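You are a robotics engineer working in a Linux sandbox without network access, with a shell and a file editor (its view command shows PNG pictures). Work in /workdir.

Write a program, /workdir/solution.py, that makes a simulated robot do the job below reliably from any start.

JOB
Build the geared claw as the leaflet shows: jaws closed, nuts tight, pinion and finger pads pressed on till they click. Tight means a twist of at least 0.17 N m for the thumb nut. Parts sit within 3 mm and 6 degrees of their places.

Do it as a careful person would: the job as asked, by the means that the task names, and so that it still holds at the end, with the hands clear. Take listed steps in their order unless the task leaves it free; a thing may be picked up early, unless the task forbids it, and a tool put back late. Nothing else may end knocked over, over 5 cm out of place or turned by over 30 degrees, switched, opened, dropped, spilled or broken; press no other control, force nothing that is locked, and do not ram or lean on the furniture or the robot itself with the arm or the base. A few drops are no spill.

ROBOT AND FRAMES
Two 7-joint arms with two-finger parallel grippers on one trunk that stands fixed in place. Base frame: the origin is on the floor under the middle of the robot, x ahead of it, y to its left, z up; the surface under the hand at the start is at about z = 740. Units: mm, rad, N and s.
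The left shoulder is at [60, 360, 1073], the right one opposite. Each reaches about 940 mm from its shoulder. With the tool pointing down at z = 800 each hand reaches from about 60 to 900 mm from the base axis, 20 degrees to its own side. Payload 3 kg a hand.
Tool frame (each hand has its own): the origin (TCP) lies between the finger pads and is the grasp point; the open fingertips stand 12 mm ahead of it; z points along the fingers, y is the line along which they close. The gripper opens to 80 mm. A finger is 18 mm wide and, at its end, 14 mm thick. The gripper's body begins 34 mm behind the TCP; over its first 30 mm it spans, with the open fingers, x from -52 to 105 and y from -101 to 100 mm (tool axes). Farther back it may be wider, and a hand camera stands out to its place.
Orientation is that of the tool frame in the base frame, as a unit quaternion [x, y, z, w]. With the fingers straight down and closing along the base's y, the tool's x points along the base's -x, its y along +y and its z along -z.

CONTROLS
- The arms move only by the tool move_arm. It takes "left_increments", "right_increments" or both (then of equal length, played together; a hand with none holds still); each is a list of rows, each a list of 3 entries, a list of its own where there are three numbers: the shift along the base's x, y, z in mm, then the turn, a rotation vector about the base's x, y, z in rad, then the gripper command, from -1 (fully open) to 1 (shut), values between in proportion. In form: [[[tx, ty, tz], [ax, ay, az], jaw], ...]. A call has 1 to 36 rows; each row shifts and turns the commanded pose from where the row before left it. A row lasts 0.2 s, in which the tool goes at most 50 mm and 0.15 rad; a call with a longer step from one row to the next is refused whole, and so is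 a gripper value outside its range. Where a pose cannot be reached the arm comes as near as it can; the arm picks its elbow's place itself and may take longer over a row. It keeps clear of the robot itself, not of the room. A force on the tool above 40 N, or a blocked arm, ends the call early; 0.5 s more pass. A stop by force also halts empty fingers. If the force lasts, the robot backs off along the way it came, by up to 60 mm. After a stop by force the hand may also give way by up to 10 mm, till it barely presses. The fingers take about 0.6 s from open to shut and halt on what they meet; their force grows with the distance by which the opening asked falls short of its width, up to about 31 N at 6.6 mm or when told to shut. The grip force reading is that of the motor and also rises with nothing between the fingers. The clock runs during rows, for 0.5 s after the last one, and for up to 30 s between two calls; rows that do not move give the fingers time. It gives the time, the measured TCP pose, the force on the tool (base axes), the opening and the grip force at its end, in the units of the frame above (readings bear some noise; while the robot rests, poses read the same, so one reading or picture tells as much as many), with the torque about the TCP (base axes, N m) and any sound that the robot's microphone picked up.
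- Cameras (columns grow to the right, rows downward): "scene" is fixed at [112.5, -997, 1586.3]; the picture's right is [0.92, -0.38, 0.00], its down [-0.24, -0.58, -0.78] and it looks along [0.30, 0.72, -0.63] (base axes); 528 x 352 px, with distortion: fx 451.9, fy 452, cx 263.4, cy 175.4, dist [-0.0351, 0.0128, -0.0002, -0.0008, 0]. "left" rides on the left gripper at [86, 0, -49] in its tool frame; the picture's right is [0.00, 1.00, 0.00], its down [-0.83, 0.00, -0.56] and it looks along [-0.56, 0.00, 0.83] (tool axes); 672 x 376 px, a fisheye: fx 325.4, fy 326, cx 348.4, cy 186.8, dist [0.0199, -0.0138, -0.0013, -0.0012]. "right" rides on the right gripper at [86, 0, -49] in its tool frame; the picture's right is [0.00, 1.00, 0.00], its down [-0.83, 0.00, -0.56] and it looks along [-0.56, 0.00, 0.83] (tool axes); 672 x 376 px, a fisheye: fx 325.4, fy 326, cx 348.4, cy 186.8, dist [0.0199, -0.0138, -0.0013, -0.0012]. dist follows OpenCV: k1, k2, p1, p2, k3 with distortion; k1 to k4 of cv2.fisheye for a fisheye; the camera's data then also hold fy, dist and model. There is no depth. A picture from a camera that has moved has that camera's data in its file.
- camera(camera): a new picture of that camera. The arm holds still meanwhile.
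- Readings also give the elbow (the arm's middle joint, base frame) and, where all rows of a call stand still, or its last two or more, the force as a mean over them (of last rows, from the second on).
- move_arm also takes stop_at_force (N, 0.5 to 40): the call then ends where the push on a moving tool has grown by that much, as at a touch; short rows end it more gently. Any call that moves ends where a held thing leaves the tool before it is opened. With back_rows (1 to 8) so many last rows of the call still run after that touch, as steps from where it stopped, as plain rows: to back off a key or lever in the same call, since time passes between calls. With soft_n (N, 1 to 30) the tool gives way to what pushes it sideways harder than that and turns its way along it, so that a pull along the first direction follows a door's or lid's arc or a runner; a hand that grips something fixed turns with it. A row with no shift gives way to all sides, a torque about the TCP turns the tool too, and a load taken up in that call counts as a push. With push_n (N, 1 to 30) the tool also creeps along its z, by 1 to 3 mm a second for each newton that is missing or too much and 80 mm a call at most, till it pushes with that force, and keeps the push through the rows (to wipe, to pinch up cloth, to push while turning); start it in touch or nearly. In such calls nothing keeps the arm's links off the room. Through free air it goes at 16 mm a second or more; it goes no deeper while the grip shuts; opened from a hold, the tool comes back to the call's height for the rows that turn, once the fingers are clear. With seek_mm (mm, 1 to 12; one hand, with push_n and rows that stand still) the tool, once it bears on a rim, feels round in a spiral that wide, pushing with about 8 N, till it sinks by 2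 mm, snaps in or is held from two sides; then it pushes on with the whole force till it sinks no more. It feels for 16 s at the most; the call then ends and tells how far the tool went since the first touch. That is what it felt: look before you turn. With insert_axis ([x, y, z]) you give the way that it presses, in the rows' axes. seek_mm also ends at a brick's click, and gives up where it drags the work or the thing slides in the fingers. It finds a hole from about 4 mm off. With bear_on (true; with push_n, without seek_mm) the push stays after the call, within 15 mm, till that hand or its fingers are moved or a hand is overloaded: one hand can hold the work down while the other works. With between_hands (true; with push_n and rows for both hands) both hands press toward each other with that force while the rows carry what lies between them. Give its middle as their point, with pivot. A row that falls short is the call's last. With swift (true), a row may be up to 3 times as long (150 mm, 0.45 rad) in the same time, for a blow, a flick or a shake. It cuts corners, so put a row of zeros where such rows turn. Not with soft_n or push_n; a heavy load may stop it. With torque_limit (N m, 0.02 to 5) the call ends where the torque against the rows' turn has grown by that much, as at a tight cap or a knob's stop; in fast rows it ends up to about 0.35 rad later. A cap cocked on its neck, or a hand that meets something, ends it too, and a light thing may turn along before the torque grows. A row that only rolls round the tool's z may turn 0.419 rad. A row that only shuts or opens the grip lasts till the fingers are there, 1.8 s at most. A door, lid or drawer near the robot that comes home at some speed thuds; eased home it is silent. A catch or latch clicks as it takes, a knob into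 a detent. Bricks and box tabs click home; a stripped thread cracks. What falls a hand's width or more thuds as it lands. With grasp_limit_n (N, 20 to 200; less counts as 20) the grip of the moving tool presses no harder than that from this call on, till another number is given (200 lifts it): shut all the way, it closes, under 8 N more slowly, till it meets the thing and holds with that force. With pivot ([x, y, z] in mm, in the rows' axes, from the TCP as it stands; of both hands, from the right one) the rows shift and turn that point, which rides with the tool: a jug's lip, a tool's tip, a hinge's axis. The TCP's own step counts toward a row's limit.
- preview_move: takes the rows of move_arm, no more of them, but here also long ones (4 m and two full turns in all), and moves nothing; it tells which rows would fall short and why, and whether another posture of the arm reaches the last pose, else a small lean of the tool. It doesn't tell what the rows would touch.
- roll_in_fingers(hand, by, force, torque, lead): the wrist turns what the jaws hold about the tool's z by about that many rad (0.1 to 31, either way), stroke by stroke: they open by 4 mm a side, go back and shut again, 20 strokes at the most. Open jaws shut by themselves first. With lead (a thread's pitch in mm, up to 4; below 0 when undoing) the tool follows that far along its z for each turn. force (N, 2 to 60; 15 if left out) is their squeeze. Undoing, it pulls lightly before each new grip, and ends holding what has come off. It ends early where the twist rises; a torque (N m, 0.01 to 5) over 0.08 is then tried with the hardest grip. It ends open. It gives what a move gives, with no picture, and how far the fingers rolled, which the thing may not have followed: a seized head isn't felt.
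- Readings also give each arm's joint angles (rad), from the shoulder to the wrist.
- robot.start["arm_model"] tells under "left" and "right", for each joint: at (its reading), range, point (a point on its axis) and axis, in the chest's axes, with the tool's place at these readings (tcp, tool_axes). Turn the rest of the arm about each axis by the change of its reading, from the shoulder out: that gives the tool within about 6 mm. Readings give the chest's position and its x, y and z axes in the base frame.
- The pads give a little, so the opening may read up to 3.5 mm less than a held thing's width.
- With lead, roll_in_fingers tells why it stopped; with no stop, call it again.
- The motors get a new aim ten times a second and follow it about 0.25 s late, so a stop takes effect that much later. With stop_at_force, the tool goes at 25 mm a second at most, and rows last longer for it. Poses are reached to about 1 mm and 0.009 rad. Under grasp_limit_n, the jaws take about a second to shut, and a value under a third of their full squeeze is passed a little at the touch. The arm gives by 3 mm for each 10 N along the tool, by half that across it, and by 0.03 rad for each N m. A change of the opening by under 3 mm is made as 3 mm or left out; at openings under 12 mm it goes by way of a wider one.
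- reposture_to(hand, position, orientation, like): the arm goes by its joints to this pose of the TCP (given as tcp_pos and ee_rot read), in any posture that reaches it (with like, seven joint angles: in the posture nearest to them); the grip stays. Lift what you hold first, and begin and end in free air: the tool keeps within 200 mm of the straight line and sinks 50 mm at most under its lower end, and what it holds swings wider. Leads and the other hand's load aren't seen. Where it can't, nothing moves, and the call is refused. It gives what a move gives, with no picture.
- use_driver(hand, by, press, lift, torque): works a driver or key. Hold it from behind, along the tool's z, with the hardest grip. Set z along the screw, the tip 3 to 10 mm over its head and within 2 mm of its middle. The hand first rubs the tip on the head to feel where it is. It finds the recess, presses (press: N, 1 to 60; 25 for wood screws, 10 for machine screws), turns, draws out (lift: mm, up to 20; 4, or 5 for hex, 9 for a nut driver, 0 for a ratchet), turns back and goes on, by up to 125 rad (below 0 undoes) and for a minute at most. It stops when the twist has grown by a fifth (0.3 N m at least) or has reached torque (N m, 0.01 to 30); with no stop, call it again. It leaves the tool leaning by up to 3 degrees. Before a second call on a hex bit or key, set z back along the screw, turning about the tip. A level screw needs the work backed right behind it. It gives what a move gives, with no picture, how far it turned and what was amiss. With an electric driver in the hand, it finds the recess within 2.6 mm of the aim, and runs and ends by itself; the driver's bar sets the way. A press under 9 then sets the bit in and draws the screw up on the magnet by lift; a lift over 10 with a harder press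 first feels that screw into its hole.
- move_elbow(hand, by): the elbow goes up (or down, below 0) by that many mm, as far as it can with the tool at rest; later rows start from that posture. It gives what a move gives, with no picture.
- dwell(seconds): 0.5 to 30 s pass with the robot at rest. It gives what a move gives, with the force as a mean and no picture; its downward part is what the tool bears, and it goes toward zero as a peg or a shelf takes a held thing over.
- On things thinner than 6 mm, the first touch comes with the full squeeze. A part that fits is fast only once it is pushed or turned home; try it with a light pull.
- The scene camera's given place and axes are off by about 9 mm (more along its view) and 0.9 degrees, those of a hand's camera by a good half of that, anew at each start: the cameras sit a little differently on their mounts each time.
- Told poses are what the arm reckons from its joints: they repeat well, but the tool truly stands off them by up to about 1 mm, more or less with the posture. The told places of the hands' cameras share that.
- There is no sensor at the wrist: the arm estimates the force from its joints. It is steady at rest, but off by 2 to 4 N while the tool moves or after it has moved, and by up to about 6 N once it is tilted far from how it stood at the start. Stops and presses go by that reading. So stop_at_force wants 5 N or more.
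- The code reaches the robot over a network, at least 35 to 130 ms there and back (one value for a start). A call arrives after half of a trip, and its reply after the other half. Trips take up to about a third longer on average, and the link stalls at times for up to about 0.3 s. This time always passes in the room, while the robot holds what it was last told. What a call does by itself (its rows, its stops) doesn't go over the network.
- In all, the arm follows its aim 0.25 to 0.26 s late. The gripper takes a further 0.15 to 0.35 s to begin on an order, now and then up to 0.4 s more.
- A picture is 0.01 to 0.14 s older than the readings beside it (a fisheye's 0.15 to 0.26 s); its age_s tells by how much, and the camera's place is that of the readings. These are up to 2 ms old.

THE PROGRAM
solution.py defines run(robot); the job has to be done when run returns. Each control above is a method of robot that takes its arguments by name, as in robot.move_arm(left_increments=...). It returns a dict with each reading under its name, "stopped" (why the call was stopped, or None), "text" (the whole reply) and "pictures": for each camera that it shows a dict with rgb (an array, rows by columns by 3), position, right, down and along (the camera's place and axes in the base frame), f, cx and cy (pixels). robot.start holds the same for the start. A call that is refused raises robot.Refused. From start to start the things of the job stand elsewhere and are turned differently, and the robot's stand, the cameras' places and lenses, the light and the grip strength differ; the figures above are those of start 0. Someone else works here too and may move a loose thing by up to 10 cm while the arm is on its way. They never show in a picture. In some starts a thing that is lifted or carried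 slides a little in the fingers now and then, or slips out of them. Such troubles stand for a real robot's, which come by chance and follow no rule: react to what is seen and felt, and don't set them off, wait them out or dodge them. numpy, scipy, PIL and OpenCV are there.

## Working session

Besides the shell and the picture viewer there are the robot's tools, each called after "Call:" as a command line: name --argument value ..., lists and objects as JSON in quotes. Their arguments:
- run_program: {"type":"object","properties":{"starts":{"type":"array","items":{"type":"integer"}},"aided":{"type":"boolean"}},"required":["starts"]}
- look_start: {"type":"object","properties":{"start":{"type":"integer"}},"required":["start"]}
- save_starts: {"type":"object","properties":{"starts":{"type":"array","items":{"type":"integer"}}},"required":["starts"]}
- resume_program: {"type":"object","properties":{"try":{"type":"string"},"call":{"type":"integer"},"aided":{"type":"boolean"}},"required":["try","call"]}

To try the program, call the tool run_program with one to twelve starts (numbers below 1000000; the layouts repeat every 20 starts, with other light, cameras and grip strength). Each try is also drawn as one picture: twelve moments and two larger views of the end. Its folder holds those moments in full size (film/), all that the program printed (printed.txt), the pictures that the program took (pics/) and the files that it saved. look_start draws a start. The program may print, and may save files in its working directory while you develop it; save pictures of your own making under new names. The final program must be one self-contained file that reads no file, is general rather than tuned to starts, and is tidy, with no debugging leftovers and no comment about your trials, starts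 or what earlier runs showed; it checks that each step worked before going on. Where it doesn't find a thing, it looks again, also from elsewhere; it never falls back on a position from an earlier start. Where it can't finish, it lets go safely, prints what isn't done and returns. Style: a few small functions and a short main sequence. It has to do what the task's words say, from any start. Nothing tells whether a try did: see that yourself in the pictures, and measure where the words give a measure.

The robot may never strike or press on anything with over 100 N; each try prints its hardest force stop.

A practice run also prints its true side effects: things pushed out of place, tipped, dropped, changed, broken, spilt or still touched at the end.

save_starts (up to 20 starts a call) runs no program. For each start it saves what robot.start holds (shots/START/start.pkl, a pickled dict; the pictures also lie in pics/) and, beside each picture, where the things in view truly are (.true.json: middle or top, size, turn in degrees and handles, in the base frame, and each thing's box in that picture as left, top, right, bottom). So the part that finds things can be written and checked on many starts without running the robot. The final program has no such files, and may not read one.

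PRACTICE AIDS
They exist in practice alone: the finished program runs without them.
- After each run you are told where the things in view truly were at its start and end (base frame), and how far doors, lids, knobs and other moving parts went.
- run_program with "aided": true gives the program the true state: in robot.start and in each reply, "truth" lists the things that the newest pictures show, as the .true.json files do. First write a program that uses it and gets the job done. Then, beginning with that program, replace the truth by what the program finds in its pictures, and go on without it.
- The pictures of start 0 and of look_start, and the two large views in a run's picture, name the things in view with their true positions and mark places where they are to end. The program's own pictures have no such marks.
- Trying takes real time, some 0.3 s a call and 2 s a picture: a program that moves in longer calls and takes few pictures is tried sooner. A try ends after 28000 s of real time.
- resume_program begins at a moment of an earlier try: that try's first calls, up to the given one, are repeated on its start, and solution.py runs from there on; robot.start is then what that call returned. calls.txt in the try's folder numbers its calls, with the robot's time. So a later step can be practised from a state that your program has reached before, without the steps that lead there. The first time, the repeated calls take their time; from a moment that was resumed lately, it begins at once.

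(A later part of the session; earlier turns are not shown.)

```bash
cd /workdir; ls; ls dev src runs | head -100; wc -l src/*.py; cat dev/build.sh; cat dev/trace.py
```

```text
dev
pics
runs
shots
solution.py
src
start0
v
dev:
ba0.py
build.sh
cal0L.npy
cal0R.npy
cals.pkl
d1.py
d2.py
e1.py
e2.py
e3.py
e4.py
e5.py
e6.py
lib0.py
m1.py
m2.py
m3.py
mot.py
off.py
trace.py
util.py

runs:
002_start3
003_start9
004_start0
005_start0
006_start0
007_start0
008_start1
008_start3
008_start6
009_start22
009_start23
009_start24
009_start25
009_start28
009_start29
009_start30
009_start31
009_start32
009_start34
009_start38
009_start39
010_start0

src:
s1_shapes.py
s2_vision.py
s3_motion.py
s4_bench.py
s5_plan.py
s6_job.py
  249 src/s1_shapes.py
  288 src/s2_vision.py
  148 src/s3_motion.py
  229 src/s4_bench.py
  120 src/s5_plan.py
  272 src/s6_job.py
 1306 total
#!/bin/bash
cd /workdir; cat src/s[0-9]*.py > solution.py; [ "$1" = final ] || cat dev/trace.py >> solution.py; python3 -c "
import ast; ast.parse(open('solution.py').read())"; wc -l solution.py


# ======== development tracing ========
import pickle, time, os, traceback
np.set_printoptions(precision=2, suppress=True, linewidth=200)
LOG = open("trace.txt", "w"); SHOTS = []; STATE = {}
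def log(*a): print(f"[{STATE.get('clock',0):.0f}]", *a, file=LOG, flush=True)
def fp(T): return f"({T[0,3]:.1f},{T[1,3]:.1f},{T[2,3]:.1f}|y{heading(T[:,0]):.1f},l{lean(T):.1f})"
def ft(T): return f"({T[0,3]:.1f},{T[1,3]:.1f},{T[2,3]:.1f}|{angles_of(T).round(0)})"
class Spy:
    def __init__(s, r): s.r = r; s.start = r.start; s.Refused = r.Refused; s.n = 0
    def __getattr__(s, name):
        def call(**k):
            s.n += 1; out = getattr(s.r, name)(**k)
            if 'clock' in out: STATE['clock'] = out['clock']
            if out.get('truth'): STATE['truth'] = out['truth']
            extra = ' | '.join(x for x in out['text'].split('\n') if not x.startswith(('left_', 'right_', 'chest', 'clock')))
            side = k.get('hand') or ('left' if 'left_increments' in k else 'right')
            opts = {a: b for a, b in k.items() if 'increments' not in a and a not in ('position', 'orientation', 'like', 'hand')}
            if name == 'preview_move':
                if 'short' in extra: log('  preview', extra[:170])
            elif name != 'camera' and (opts or extra or name != 'move_arm'):
                log(f'  #{s.n}', name, side[0], opts, out[side + '_tcp_pos'], 'F', out[side + '_ft_force'], 'w', out[side + '_grip_width'], extra[:260])
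            return out
        return call
_look = Hand.look
def look(self):
    v = _look(self); SHOTS.append(dict(rgb=cv2.imencode('.png', v.rgb.astype(np.uint8))[1], tool=v.tool, opening=v.opening, focal=v.focal, centre=v.centre, warp=v.warp, side=self.side, skew=self.lens.skew, gain=self.lens.gain, truth=STATE.get('truth'), clock=STATE.get('clock'), tag=traceback.extract_stack()[-2].name, step=STATE.get('step'), load=self.load and (self.load[0].kind.name, self.load[1]), base=STATE['bench'].base, parts=[(p.kind.name, p.where) for p in STATE['bench'].parts])); return v
Hand.look = look
def traced(name, before=None, after=None):
    f = globals()[name]
    def g(*a, **k):
        t = time.process_time(); pre = before(*a) if before else None
        r = f(*a, **k)
        if after: log(name, after(r, pre, *a), f'cpu{time.process_time()-t:.0f}')
        return r
    globals()[name] = g
traced('find_base', lambda b: STATE.update(bench=b), lambda r, p, b: fp(b.base) + ' leaflet' + fp(b.leaflet))
traced('calibrate', None, lambda r, p, b, h: f"{h.side} {len(r)} {fp(b.base)} {h.lens.skew[:3,3]} m{match(BASE,b.base,r):.2f}")
traced('survey', None, lambda r, p, b, *v: ' '.join(q.kind.name[:3] + fp(q.where) for q in b.parts if q not in b.mounted.values()) + ' leaflet' + fp(b.leaflet))
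traced('attempt', lambda b, s, f: (STATE.update(step=s.name), log('=====', s.name, f, 'call', b.hands[0].robot.n)))
traced('examine', None, lambda r, p, b, q: f"{len(r)} views {fp(q.where)} q{match(q.kind.shape,q.where,r,b.around(q.middle,q)):.2f}")
traced('make_plan', None, lambda r, p, b, q, *a: f"{r.hand.side} seats={r.seats} pick{ft(q.where@r.hold)} e{effort(b,r.hand,q.where@r.hold):.2f} place{ft(r.target@r.hold)} e{effort(b,r.hand,r.target@r.hold):.2f} grip{apply(inverse(r.hold),q.kind.grips[0][0])} lean>{lean(r.target):.0f}")
traced('pick_up', lambda b, q, *a: q.where, lambda r, p, b, q, plan, v: f"refit {(q.where-p)[:3,3]} w{plan.hand.width} held{plan.hand.load[1][:3,3]}")
traced('check_load', lambda b, h, v: h.load[1], lambda r, p, b, h, v: f"d{(h.load[1]-p)[:3,3]} rot{np.degrees(Rotation.from_matrix(h.load[1][:3,:3]@p[:3,:3].T).as_rotvec())} m{match(h.load[0].kind.shape,h.load[0].where,[v]):.2f}")
traced('follow_claw', None, lambda r, p, b, v: fp(b.base) + ''.join(f" {n[:3]}{fp(inverse(b.base)@b.mounted[n].where)}" for n in ('servo', 'red jaw', 'green jaw') if n in b.mounted))
for n in ('slide_on', 'press_on', 'screw_on'): traced(n, lambda b, h, g: log('  goal', ft(g), 'at', ft(h.tool)))
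for s in STEPS: s.fasten = globals()[s.fasten.__name__]
traced('misfit', None, lambda r, *a: f"{r:.2f}")
_T = Trouble.__init__
def _init(self, *a): log('TROUBLE', *a); _T(self, *a)
Trouble.__init__ = _init
_run = run
def run(robot):
    try: _run(Spy(robot))
    except Exception: log(traceback.format_exc()); print(traceback.format_exc()[-400:])
    finally: log('cpu', time.process_time()); pickle.dump(SHOTS, open('shots.pkl', 'wb'))
```

```bash
cd /workdir; cat src/s1_shapes.py src/s2_vision.py
```

```text
"""Builds the geared claw: finds each part with the hand cameras, fits it, and checks that it sits.

Lengths are in mm and angles in degrees; poses are 4 x 4 matrices. A part's own frame has its
origin under its bore (or middle), z up, and the base's axes once the part is mounted.
"""
from contextlib import suppress
from dataclasses import dataclass
from functools import lru_cache
from itertools import chain, islice, product

import cv2
import numpy as np
from scipy.spatial.transform import Rotation

UP = np.array([0.0, 0.0, 1.0])


class Trouble(Exception):
    """A step did not work out."""


# ---------------------------------------------------------------- geometry

def turn(axes, *degrees):
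    return Rotation.from_euler(axes, degrees if len(axes) > 1 else degrees[0], degrees=True).as_matrix()


def pose(position=(0, 0, 0), axes=np.eye(3)):
    matrix = np.eye(4)
    matrix[:3, :3], matrix[:3, 3] = axes, position
    return matrix


def apply(matrix, points):
    return np.asarray(points, float) @ matrix[:3, :3].T + matrix[:3, 3]


def inverse(matrix):
    return pose(-matrix[:3, 3] @ matrix[:3, :3], matrix[:3, :3].T)


def nudge(change):
    """The pose of a shift (first three numbers) and a rotation vector (last three)."""
    return pose(change[:3], Rotation.from_rotvec(np.radians(change[3:])).as_matrix())


def wrap(angle, period=360.0):
    return (angle + period / 2) % period - period / 2


def heading(vector):
    return np.degrees(np.arctan2(vector[1], vector[0]))


def lean(matrix):
    return np.degrees(np.arccos(np.clip(matrix[2, 2], -1, 1)))


def grid(*axes):
    return np.array(list(product(*axes)), float)


def ring(radius, x=0.0, y=0.0):
    angles = np.linspace(0, 2 * np.pi, max(12, int(2.2 * radius)), endpoint=False)
    return np.stack([x + radius * np.cos(angles), y + radius * np.sin(angles)], 1)


def box(x0, x1, y0, y1):
    return np.array([[x0, y0], [x1, y0], [x1, y1], [x0, y1]], float)


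def rounded(x, y, radius):
    rings = np.vstack([ring(radius, a, b) for a, b in grid((radius - x, x - radius), (radius - y, y - radius))])
    return cv2.convexHull(rings.astype(np.float32))[:, 0].astype(float)


def bar(start, end, first_width, last_width):
    start, end = np.array(start, float), np.array(end, float)
    side = np.array([start[1] - end[1], end[0] - start[0]]) / np.linalg.norm(end - start) / 2
    return np.array([start - side * first_width, end - side * last_width,
                     end + side * last_width, start + side * first_width])


def gear(root, tip, angles):
    spokes = [turn("z", angle)[:2, 0] for angle in angles]
    return [(ring(root), 0, 9)] + [(bar(way * (root - 1), way * tip, 5.3, 2.4), 0, 9) for way in spokes]


def corners(outline, low, high):
    return np.vstack([np.c_[outline, np.full(len(outline), z)] for z in (low, high)])


def prism_edges(outline, low, high, spacing):
    """Rows of point, direction and the normals of the two faces that meet there."""
    rows = []
    sides = np.c_[np.roll(outline, -1, 0) - outline, np.zeros(len(outline))]
    lengths = np.linalg.norm(sides, axis=1)
    normals = np.cross(sides, UP) / lengths[:, None]
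    for k, corner in enumerate(outline):
        count = max(1, round(lengths[k] / spacing))
        for share, (z, face) in product((np.arange(count) + 0.5) / count, ((low, -UP), (high, UP))):
            rows.append([np.r_[corner, z] + share * sides[k], sides[k] / lengths[k], normals[k], face])
        for z in np.arange(low + spacing / 2, high - spacing / 3, spacing):
            rows.append([np.r_[corner, z], UP, normals[k], normals[k - 1]])
    return np.array(rows), normals


class Shape:
    """A union of upright convex prisms (outline, bottom, top), with the rims of its holes."""

    def __init__(self, prisms, holes=(), spacing=2.5):
        self.prisms = prisms
        self.walls = np.zeros((len(prisms), 2 + max(len(prism[0]) for prism in prisms), 4)) + [0, 0, 0, -1]
        edges = []
        for walls, (outline, low, high) in zip(self.walls, prisms):
            rows, normals = prism_edges(outline, low, high, spacing)
            walls[:len(outline)] = np.c_[normals, -(normals[:, :2] * outline).sum(1)]
            walls[-2:] = [[0, 0, 1, -high], [0, 0, -1, low]]
            edges.append(rows)
        self.corners = [corners(*prism) for prism in prisms]
        self.centres = np.array([points.mean(0) for points in self.corners])
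        self.radii = np.array([np.linalg.norm(points - points.mean(0), axis=1).max() for points in self.corners])
        edges = np.vstack(edges)
        self.skin = edges[:, 0]
        self.middle = (self.skin.min(0) + self.skin.max(0)) / 2
        self.radius = np.linalg.norm(self.skin - self.middle, axis=1).max()
        upright = edges[:, 1, 2:] > 0.5
        outside = edges[:, 0] + 0.2 * edges[:, 2] + np.where(upright, 0.2, -0.2) * edges[:, 3]
        edges = [edges[~self.contains(outside)]]
        for outline, z, face in holes:
            rows = prism_edges(outline, z, z, min(spacing, 2.0))[0][::2]
            rows[:, 2:] = face * UP
            edges.append(rows)
        self.edges = np.vstack(edges)
        self.rim = np.arange(len(self.edges)) >= len(edges[0])

    def contains(self, points):
        return (self.walls @ np.c_[points, np.ones(len(points))].T < 0).all(1).any(0)

    def hides(self, points, eye):
        """Which points this shape hides from the eye; all in its own frame."""
        rays = eye - points
        rays /= np.linalg.norm(rays, axis=1)[:, None]
        off_line = np.linalg.norm(np.cross(rays[:, None], self.centres - eye), axis=2)
        ray, prism = np.nonzero(off_line < self.radii)
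        walls = self.walls[prism]
        gaps = np.einsum("nwk,nk->nw", walls[..., :3], points[ray]) + walls[..., 3]
        rates = np.einsum("nwk,nk->nw", walls[..., :3], rays[ray]) + 1e-9
        enter = np.where(rates < 0, -gaps / rates, 0).max(1)
        leave = np.where(rates > 0, -gaps / rates, np.inf).min(1)
        return np.isin(np.arange(len(points)), ray[leave > enter + 0.5])

    def seen_from(self, eye):
        """The edge samples that show from the eye, and which of them lie on an outline."""
        facing = np.einsum("nfk,nk->nf", self.edges[:, 2:], eye - self.edges[:, 0]) > 0
        outline = facing[:, 0] != facing[:, 1]
        sharp = self.rim | ((self.edges[:, 2] * self.edges[:, 3]).sum(1) < 0.75)
        shown = np.flatnonzero(outline | (facing.all(1) & sharp))
        shown = shown[~self.hides(self.edges[shown, 0], eye)]
        return self.edges[shown], outline[shown]


def bore(radius, low, high, x=0.0, y=0.0):
    return [(ring(radius, x, y), low, -1), (ring(radius, x, y), high, 1)]


def jaw_shape(side, first_tooth):
    elbow, tip = (-48, side * 9.85), (PIN_X, -side * PIN_Y)
    limbs = [bar((0, 0), elbow, 16, 16), bar(elbow, tip, 16, 16), ring(8, *elbow), ring(8, *tip)]
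    prisms = gear(20.3, 26.7, first_tooth + 22.5 * np.arange(11)) + [(limb, 0, 9) for limb in limbs]
    return Shape(prisms + [(ring(2.4, *tip), 9, 18)], bore(4.2, 0, 9), 3.5)


def finger_boxes(opening):
    """The fingers in the tool frame, as ranges of x, y and z."""
    slices = ((9, 0, 14.5, -6, 12), (10, 0, 19, -14, -6), (11, 5, 26, -34, -14))
    return [((-x, x), sorted(side * (opening / 2 + y) for y in (inner, outer)), (back, front))
            for side in (1, -1) for x, inner, outer, back, front in slices]


def box_surfaces(boxes, spacing):
    points = [grid(*(np.linspace(a, b, int((b - a) / spacing) + 2) for a, b in ranges)) for ranges in boxes]
    return np.vstack([block[((block == block.min(0)) | (block == block.max(0))).any(1)] for block in points])


@lru_cache(None)
def hand_points(opening):
    """Points on the fingers, the gripper's body, its camera and the wrist, in the tool frame."""
    body = [((-26, 26), (-103, 103), (-100, -32)), ((-53, -26), (-20, 20), (-82, -43)),
            ((72, 94), (-17, 17), (-85, -47)), ((26, 108), (-17, 17), (-98, -64))]
    wrist = [((-66, 66), (-100, 100), (-170, -100)), ((-60, 60), (-60, 60), (-270, -170))]
    return np.vstack([box_surfaces(finger_boxes(opening), 4), box_surfaces(body, 8), box_surfaces(wrist, 30)])


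# ---------------------------------------------------------------- the kit

BOLT_X, BOLT_Y, BOLT_TOP = 18.6, 24.0, 39.0       # from the middle of the base plate's top face
PIN_X, PIN_Y = -85.5, 14.8                        # from a jaw's bore
BOARD_Z, TABLE_Z = -24.0, -38.0                   # from the base plate's top face

BASE = Shape([(rounded(80.7, 55.2, 6), -6, 0), (box(-75.6, -57.6, -50, 50), 0, 10)]
             + [(ring(radius, BOLT_X, y), low, high) for y in (BOLT_Y, -BOLT_Y)
                for radius, low, high in ((4, 0, 20), (3, 20, BOLT_TOP))],
             [(box(54.3, 67.5, 7.1, 30.8), 0, 1)], 4.0)
RAILS = [box(-28, 86, y - 3, y + 3) for y in (-198, -182, 182, 198)] + [
    box(-139, -91, y - 3, y + 3) for y in (-234, -206)]
BOARD = Shape([(box(-190, 130, -310, 310), TABLE_Z, BOARD_Z), (box(-79, 79, -54, 54), BOARD_Z, -6)]
              + [(rail, BOARD_Z, BOARD_Z + 8) for rail in RAILS + [box(-91, 82, -65, 65)]], spacing=40)
LEAFLET = Shape([(box(0, 3, -210, 210), 0, 300)], spacing=10)
SERVO = Shape([(box(-6, 6, -11.3, 11.3), 0, 22.3), (box(-6, 6, -16, 16), 16, 18),
               (ring(5.5, 0, 5.3), 22.3, 26), (ring(2.5, 0, 5.3), 26, 31.5)])
SPACER = Shape([(ring(11), 0, 10)], bore(4.3, 0, 10))
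NUT = Shape([(ring(7), 0, 4), (ring(12.3), 4, 13)], bore(3.15, 0, 13))
PAD = Shape([(ring(8.5), 0, 13.5), (ring(7.3), 13.5, 15)], bore(2.5, 0, 15)[:1])
PINION = Shape(gear(14.5, 20.6, range(15, 360, 30)) + [(ring(7), 9, 19)], bore(2.8, 0, 20)[:1])
BRIDGE = Shape([(rounded(12, 40, 5), 0, 6)], bore(3.3, 0, 6, 0, BOLT_Y) + bore(3.3, 0, 6, 0, -BOLT_Y))
RED_JAW, GREEN_JAW = jaw_shape(1, -135), jaw_shape(-1, -101.25)


def attitudes(leans, step, about="y"):
    """Ways to lie, in groups: leant by one angle about an own axis, and turned to every heading."""
    return [[turn("z", yaw) @ turn(about, angle) for yaw in np.arange(0, 360, step)] for angle in leans]


@dataclass(eq=False)
class Kind:
    name: str
    count: int
    shape: Shape
    colour: str
    period: float          # the turn about z that leaves it the same; 0 if it is round
    two_faced: bool        # whether either face may be up
    ways: list             # groups of attitudes in which it may lie, the usual one first
    grips: list            # point between the pads, heading of the tool, width there


ROUND_WAYS = attitudes((0, 180), 360) + attitudes((30, 50, 70, 90, 115, 145), 20)
JAW_WAYS = attitudes((0, 180, 90, -90), 7.5, "x")
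SERVOS = Kind("servo", 1, SERVO, "blue", 360, False, attitudes((0, 90, -90), 15) + attitudes((75, -75), 15, "x"),
              [((0, 0, 23), 90, 12), ((0, 0, 6), 0, 22.6)])
SPACERS = Kind("spacer", 2, SPACER, "white", 0, True, ROUND_WAYS[:1] + ROUND_WAYS[2:6], [((0, 0, 5), 0, 22)])
NUTS = Kind("thumb nut", 2, NUT, "brass", 0, False, ROUND_WAYS, [((0, 0, 8.5), 0, 24.5)])
PADS = Kind("finger pad", 2, PAD, "black", 0, False, ROUND_WAYS[:2] + attitudes((45, 90), 20), [((0, 0, 7), 0, 17)])
PINIONS = Kind("pinion", 1, PINION, "white", 30, False,
               [attitudes((0,), 7.5)[0][:4]] + attitudes((25, 90, 145, 180), 20), [((0, 0, 15), 0, 14)])
BRIDGES = Kind("bridge", 1, BRIDGE, "orange", 180, True, attitudes((0, 90), 7.5), [((0, 0, 3), 90, 24)])
RED_JAWS = Kind("red jaw", 1, RED_JAW, "red", 360, False, JAW_WAYS, [((-32, 6.6, 4.5), -11.6, 16)])
GREEN_JAWS = Kind("green jaw", 1, GREEN_JAW, "green", 360, False, JAW_WAYS, [((-32, -6.6, 4.5), 11.6, 16)])
KINDS = (RED_JAWS, GREEN_JAWS, SERVOS, PINIONS, BRIDGES, NUTS, SPACERS, PADS)


# ---------------------------------------------------------------- seeing

MOUNT = pose([86, 0, -49], turn("zy", 90, -34.12))    # a hand camera in its tool frame
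BOARD_COLOUR = np.array([180.0, 153.0, 107.0])
COLOURS = {                                           # ranges of hue, saturation and value
    "white": ((-999, 999), (-9, 0.2), (95, 999)),
    "black": ((-999, 999), (-9, 0.45), (-99, 55)),
    "blue": ((-150, -110), (0.45, 9), (30, 999)),
    "red": ((-20, 11), (0.45, 9), (50, 999)),
    "green": ((95, 175), (0.25, 9), (35, 999)),
    "brass": ((33, 70), (0.66, 9), (45, 999)),
    "orange": ((29.5, 41), (0.49, 0.72), (85, 999)),
}


class Lens:
    """What is learnt about one hand camera: how it sits on its mount, and its white balance."""

    def __init__(self):
        self.skew, self.gain = np.eye(4), np.ones(3)


class View:
    """One fisheye picture of a hand camera."""

    def __init__(self, picture, tcp, opening, lens):
        self.rgb, self.lens = picture["rgb"].astype(np.float32), lens
        self.focal = np.array([picture["f"], picture["fy"]])
        self.centre = np.array([picture["cx"], picture["cy"]])
        self.warp = [*picture["dist"][3::-1], 1.0]
        axes = Rotation.from_matrix(np.array([picture[way] for way in ("right", "down", "along")]).T)
        self.tool = pose(tcp, axes.as_matrix() @ MOUNT[:3, :3].T)
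        self.opening = opening
        self.prepare()

    def prepare(self):
        """Works out what depends on the lens; to be repeated when that is known better."""
        self.free = self.clear_of_fingers()
        self.ridges = self.edge_field()
        balanced = cv2.GaussianBlur(self.rgb, None, 0.7) * self.lens.gain.astype(np.float32)
        self.hsv = cv2.cvtColor(balanced, cv2.COLOR_RGB2HSV)
        self.hsv[..., 0] = wrap(self.hsv[..., 0])
        self.colours = {}

    @property
    def camera(self):
        return self.tool @ MOUNT @ self.lens.skew

    @property
    def eye(self):
        return self.camera[:3, 3]

    def project(self, points, skew=np.eye(4)):
        local = apply(inverse(self.camera @ skew), points)
        radius = np.hypot(local[..., 0], local[..., 1]) + 1e-9
        angle = np.arctan2(radius, local[..., 2])
        bent = angle * np.polyval(self.warp, np.minimum(angle, 1.3) ** 2)
        return self.centre + self.focal * local[..., :2] * (bent / radius)[..., None]

    def onto(self, pixels, z):
        """Where the rays through these pixels meet the level plane at height z."""
        flat = (np.asarray(pixels, float) - self.centre) / self.focal
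        bent = angle = np.linalg.norm(flat, axis=-1, keepdims=True) + 1e-9
        for _ in range(5):
            angle = bent / np.polyval(self.warp, angle ** 2)
        rays = np.concatenate([flat * np.sin(angle) / bent, np.cos(angle)], -1) @ self.camera[:3, :3].T
        return self.eye + rays * (z - self.eye[2]) / np.minimum(rays[..., 2:], -0.01)

    def clear_of_fingers(self):
        free = np.zeros(self.rgb.shape[:2], np.uint8)
        cv2.circle(free, tuple(int(c) for c in self.centre), 315, 1, -1)
        free[:4] = free[-4:] = free[:, -4:] = 0
        for ranges in finger_boxes(self.opening + 1):
            hull = cv2.convexHull(self.project(apply(self.tool, grid(*ranges))).astype(np.int32))
            cv2.fillConvexPoly(free, hull, 0)
        return cv2.erode(free, np.ones((5, 5), np.uint8)).astype(np.float32)

    def edge_field(self):
        """Per pixel the doubled angle of the edge there, as a vector of length up to one."""
        smooth = cv2.GaussianBlur(np.sqrt(self.rgb + 10) * 22, None, 0.8)
        dx, dy = (cv2.Sobel(smooth, -1, k, 1 - k, scale=1 / 8) for k in (1, 0))
        xx, yy, xy = (dx * dx).sum(2), (dy * dy).sum(2), (dx * dy).sum(2)
        return np.dstack([xx - yy, 2 * xy]) * (self.free / (xx + yy + 60))[..., None]

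    def colour(self, name):
        """Per pixel, from 0 to 1, how much it has this colour."""
        if name not in self.colours:
            low, high = np.array(COLOURS[name], np.float32).T
            inside = np.minimum(self.hsv - low, high - self.hsv) / np.float32([4, 0.1, 20])
            self.colours[name] = np.clip(inside.min(2) + 0.5, 0, 1) * self.free
        return self.colours[name]

    def sample(self, image, pixels):
        pixels = np.asarray(pixels, np.float32)
        flat = np.atleast_3d(pixels.reshape(-1, *pixels.shape[-2:]))
        values = cv2.remap(image, flat[..., 0], flat[..., 1], cv2.INTER_LINEAR)
        return values.reshape(pixels.shape[:-1] + image.shape[2:])

    def shows(self, points):
        return self.sample(self.free, self.project(np.atleast_2d(points))) > 0.99

    def trace(self, shape, where, others=()):
        """A shape's edges as they would show: own points, pixels, outward normals, outline flags."""
        edges, outline = shape.seen_from(apply(inverse(where), self.eye))
        points = apply(where, edges[:, 0])
        shown = self.shows(points)
        for other, at in others:
            shown &= ~other.hides(apply(inverse(at), points), apply(inverse(at), self.eye))
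        edges, pixels = edges[shown], self.project(points[shown])
        along, out = (self.project(apply(where, edges[:, 0] + 0.2 * way)) - pixels
                      for way in (edges[:, 1], edges[:, 2] + edges[:, 3]))
        normals = along[:, ::-1] * [1, -1] / (np.linalg.norm(along, axis=1)[:, None] + 1e-9)
        normals *= np.where((normals * out).sum(1) < 0, -1, 1)[:, None]
        return edges[:, 0], pixels, normals, outline[shown]

    def nearest_edges(self, pixels, normals, reach):
        """How far along each normal the picture's edge lies, and whether there is one."""
        steps = np.arange(-reach - 1, reach + 1.01, 0.25)
        lines = pixels[:, None] + steps[:, None] * normals[:, None]
        profile = sum(self.sample(self.rgb, lines + k * normals[:, None, ::-1] * [1, -1]) for k in (-1, 0, 1)) / 3
        slope, steps = np.linalg.norm(profile[:, 6:] - profile[:, :-6], axis=2), steps[4:-4]
        before, here, after = slope[:, :-2], slope[:, 1:-1], slope[:, 2:]
        peaks = np.where((here >= before) & (here >= after), here, 0)
        best = np.arange(len(pixels)), np.argmax(peaks ** 0.7 * np.exp(-(steps / reach) ** 2), 1)
        bend = np.minimum(before[best] - 2 * here[best] + after[best], -1e-6)
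        return steps[best[1]] + 0.125 * (before[best] - after[best]) / bend, peaks[best] > 10


def doubled(normals):
    return np.c_[normals[:, 0] ** 2 - normals[:, 1] ** 2, 2 * normals[:, 0] * normals[:, 1]]


def support(shape, where, views, others=()):
    """How well the pictures bear out each edge sample of a shape at this pose, from -1 to 1."""
    scores = [np.zeros(0)]
    for view in views:
        _, pixels, normals, _ = view.trace(shape, where, others)
        if len(pixels):
            scores.append((view.sample(view.ridges, pixels) * doubled(normals)).sum(1))
    return np.concatenate(scores)


def fit(shape, where, views, slack, others=(), pivot=None, reaches=(3, 2, 1.5), lens_slack=(0,) * 6):
    """Moves a pose until the shape's edges lie on the pictures' edges.

    slack is how far the pose may be off along and about the pivot's axes; with lens_slack the
    camera's seat on its mount is corrected as well.
    """
    slack = np.r_[slack, lens_slack].astype(float)
    loose, pivot = slack > 0, pose(apply(where, shape.middle)) if pivot is None else pivot

    def changed(values):
        change = np.zeros(12)
        change[loose] = values * slack[loose]
        return pivot @ nudge(change[:6]) @ inverse(pivot) @ where, nudge(change[6:])

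    def misses(values):
        moved, skew = changed(values)
        return np.concatenate([((view.project(apply(moved, points), skew) - pixels) * normals).sum(1)
                               for view, points, pixels, normals in pairs] + [np.zeros(0)])

    values, lens, seat = np.zeros(loose.sum()), views[0].lens, views[0].lens.skew
    for reach in reaches:
        pairs = []
        for view in views:
            points, pixels, normals, _ = view.trace(shape, changed(values)[0], others)
            if len(points):
                offsets, found = view.nearest_edges(pixels, normals, reach)
                pairs.append((view, points[found], (pixels + offsets[:, None] * normals)[found], normals[found]))
        lens.skew = seat
        values = robust_step(misses, values, reach / 4)
        lens.skew = seat @ changed(values)[1]
    return changed(values)[0]


def robust_step(misses, values, scale):
    """One Gauss-Newton step that discounts misses beyond the scale and keeps the values small."""
    errors, unit = misses(values), np.eye(len(values))
    slopes = np.array([(misses(values + 0.01 * way) - errors) / 0.01 for way in unit])
    step, weights = 0 * values, 1 / (1 + (errors / scale / 3) ** 2)
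    for _ in range(8):
        step = -np.linalg.solve(slopes * weights @ slopes.T + 0.5 * unit, slopes * weights @ errors + 0.5 * values)
        weights = 1 / (1 + ((errors + step @ slopes) / scale) ** 2)
    return values + step


def search(shape, colour, guesses, views, shifts, others=()):
    """Slides each guessed pose over the shifts; gives (score, pose) for each, the best first."""
    scores = np.zeros((len(guesses), len(shifts)))
    middle = apply(guesses[0], shape.middle)
    for view in views:
        zoom = min(1.0, np.linalg.norm(view.eye - middle) / view.focal[0])
        field = cv2.GaussianBlur(np.dstack([view.ridges, view.colour(colour)]), None, 0.8 / zoom)
        field = cv2.warpAffine(field / zoom ** 0.5, zoom * np.eye(2, 3), field.shape[1::-1])
        moves = zoom * (view.project(middle + shifts) - view.project(middle))
        margin = int(np.abs(moves).max()) + 2
        for score, guess in zip(scores, guesses):
            _, pixels, normals, outline = view.trace(shape, guess, others)
            if len(pixels):
                score += view.sample(correlate(field, zoom * pixels, normals, outline, margin), moves + margin)
    best = [(score.max(), pose(shifts[score.argmax()]) @ guess) for score, guess in zip(scores, guesses)]
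    return sorted(best, key=lambda entry: -entry[0])


def correlate(field, pixels, normals, outline, margin):
    """The match of traced edges, and of the colour step across the outline, for each pixel shift."""
    corner = np.floor(pixels.min(0)) - 4
    size = (np.ceil(pixels.max(0)) + 5 - corner).astype(int)
    stencil = np.zeros((size[1], size[0], 3), np.float32)
    columns, rows = np.round(pixels - corner).astype(int).T
    np.add.at(stencil[..., :2], (rows, columns), doubled(normals))
    for side in (1, -1):
        columns, rows = np.round(pixels - corner + 2 * side * normals)[outline].astype(int).T
        np.add.at(stencil[..., 2], (rows, columns), -0.5 * side)
    window = cv2.warpAffine(field, np.c_[np.eye(2), margin - corner], tuple(size + 2 * margin))
    return cv2.matchTemplate(window, stencil, cv2.TM_CCORR) - 0.15 * len(pixels)


def levelled(shape, where):
    """The nearest pose with the part's axis plumb."""
    axis = where[:3, 2] * np.sign(where[2, 2])
    pivot = pose(apply(where, shape.middle))
    return pivot @ nudge(np.r_[0, 0, 0, np.degrees(np.cross(axis, UP))]) @ inverse(pivot) @ where


def plainest(kind, where):
    """Of the poses that look alike, the one with its top up and, if round, its y level."""
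    pivot = pose(kind.shape.middle)
    if kind.two_faced and where[2, 2] < 0:
        where = where @ pivot @ pose(axes=turn("y", 180)) @ inverse(pivot)
    if not kind.period:
        spin = heading(where[2, :2]) if abs(where[2, 2]) < 0.999 else -heading(where[:, 0]) * where[2, 2]
        where = where @ pose(axes=turn("z", spin))
    return where


def match(shape, where, views, others=()):
    scores = support(shape, where, views, others)
    return scores.sum() / (len(scores) + 5)


def sunk(shape, where, others):
    """The share of a shape that would lie inside the other things."""
    points = apply(where, shape.middle + 0.9 * (shape.skin - shape.middle)) + 1.5 * UP
    return sum(other.contains(apply(inverse(at), points)).mean() for other, at in others)


def recognise(kind, middle, views, others, reach=12):
    """The pose of a part of this kind near a point, however it lies, and how well it matches."""
    shape, found = kind.shape, []
    sideways = np.linspace(-reach, reach, 21)
    shifts = grid(sideways, sideways, np.arange(-12, 13, 2))
    for group in kind.ways:
        guesses = [pose(middle - way @ shape.middle, way) for way in group]
        for _, where in search(shape, kind.colour, guesses, views, shifts, others)[:2]:
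            where = fit(shape, where, views, (3, 3, 3, 12, 12, 12), others)
            if abs(wrap(lean(where), 180)) < 7:
                where = fit(shape, levelled(shape, where), views, (2, 2, 2, 0, 0, 5), others)
            scores = support(shape, where, views, others) - 2 * sunk(shape, where, others)
            found.append(((scores - 0.3).sum(), scores.sum() / (len(scores) + 5), where))
        _, quality, where = max(found, key=lambda entry: entry[0])
        if len(found) > 1 and quality > (0.55 if kind.period else 0.68) and abs(where[2, 2]) > 0.999:
            break
    return plainest(kind, where), quality


def blobs(view, kind, z):
    """Where the rays to patches of a kind's colour and of about its size meet the height z."""
    mask = cv2.morphologyEx((view.colour(kind.colour) > 0.5).astype(np.uint8), cv2.MORPH_OPEN, np.ones((3, 3)))
    for contour in cv2.findContours(mask, cv2.RETR_LIST, cv2.CHAIN_APPROX_NONE)[0]:
        outline = view.onto(contour[:, 0], z)[:, :2].astype(np.float32)
        centre, sides, _ = cv2.minAreaRect(outline)
        if 0.5 < max(sides) / kind.shape.radius < 3.2 and cv2.contourArea(contour, True) < 0:
            yield np.r_[centre, z]


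def vote(views, marks, places, yaws):
    """For each yaw the place where marks (colour, points, weight) agree best; the best pose first."""
    ranked = []
    for yaw in yaws:
        scores = np.zeros(len(places))
        for view, (colour, points, weight) in product(views, marks):
            pixels = view.project(places[:, None] + points @ turn("z", yaw).T)
            scores += weight * view.sample(view.colour(colour), pixels).mean(1)
        ranked.append((scores.max(), pose(places[scores.argmax()], turn("z", yaw))))
    return [where for _, where in sorted(ranked, key=lambda entry: -entry[0])]
```

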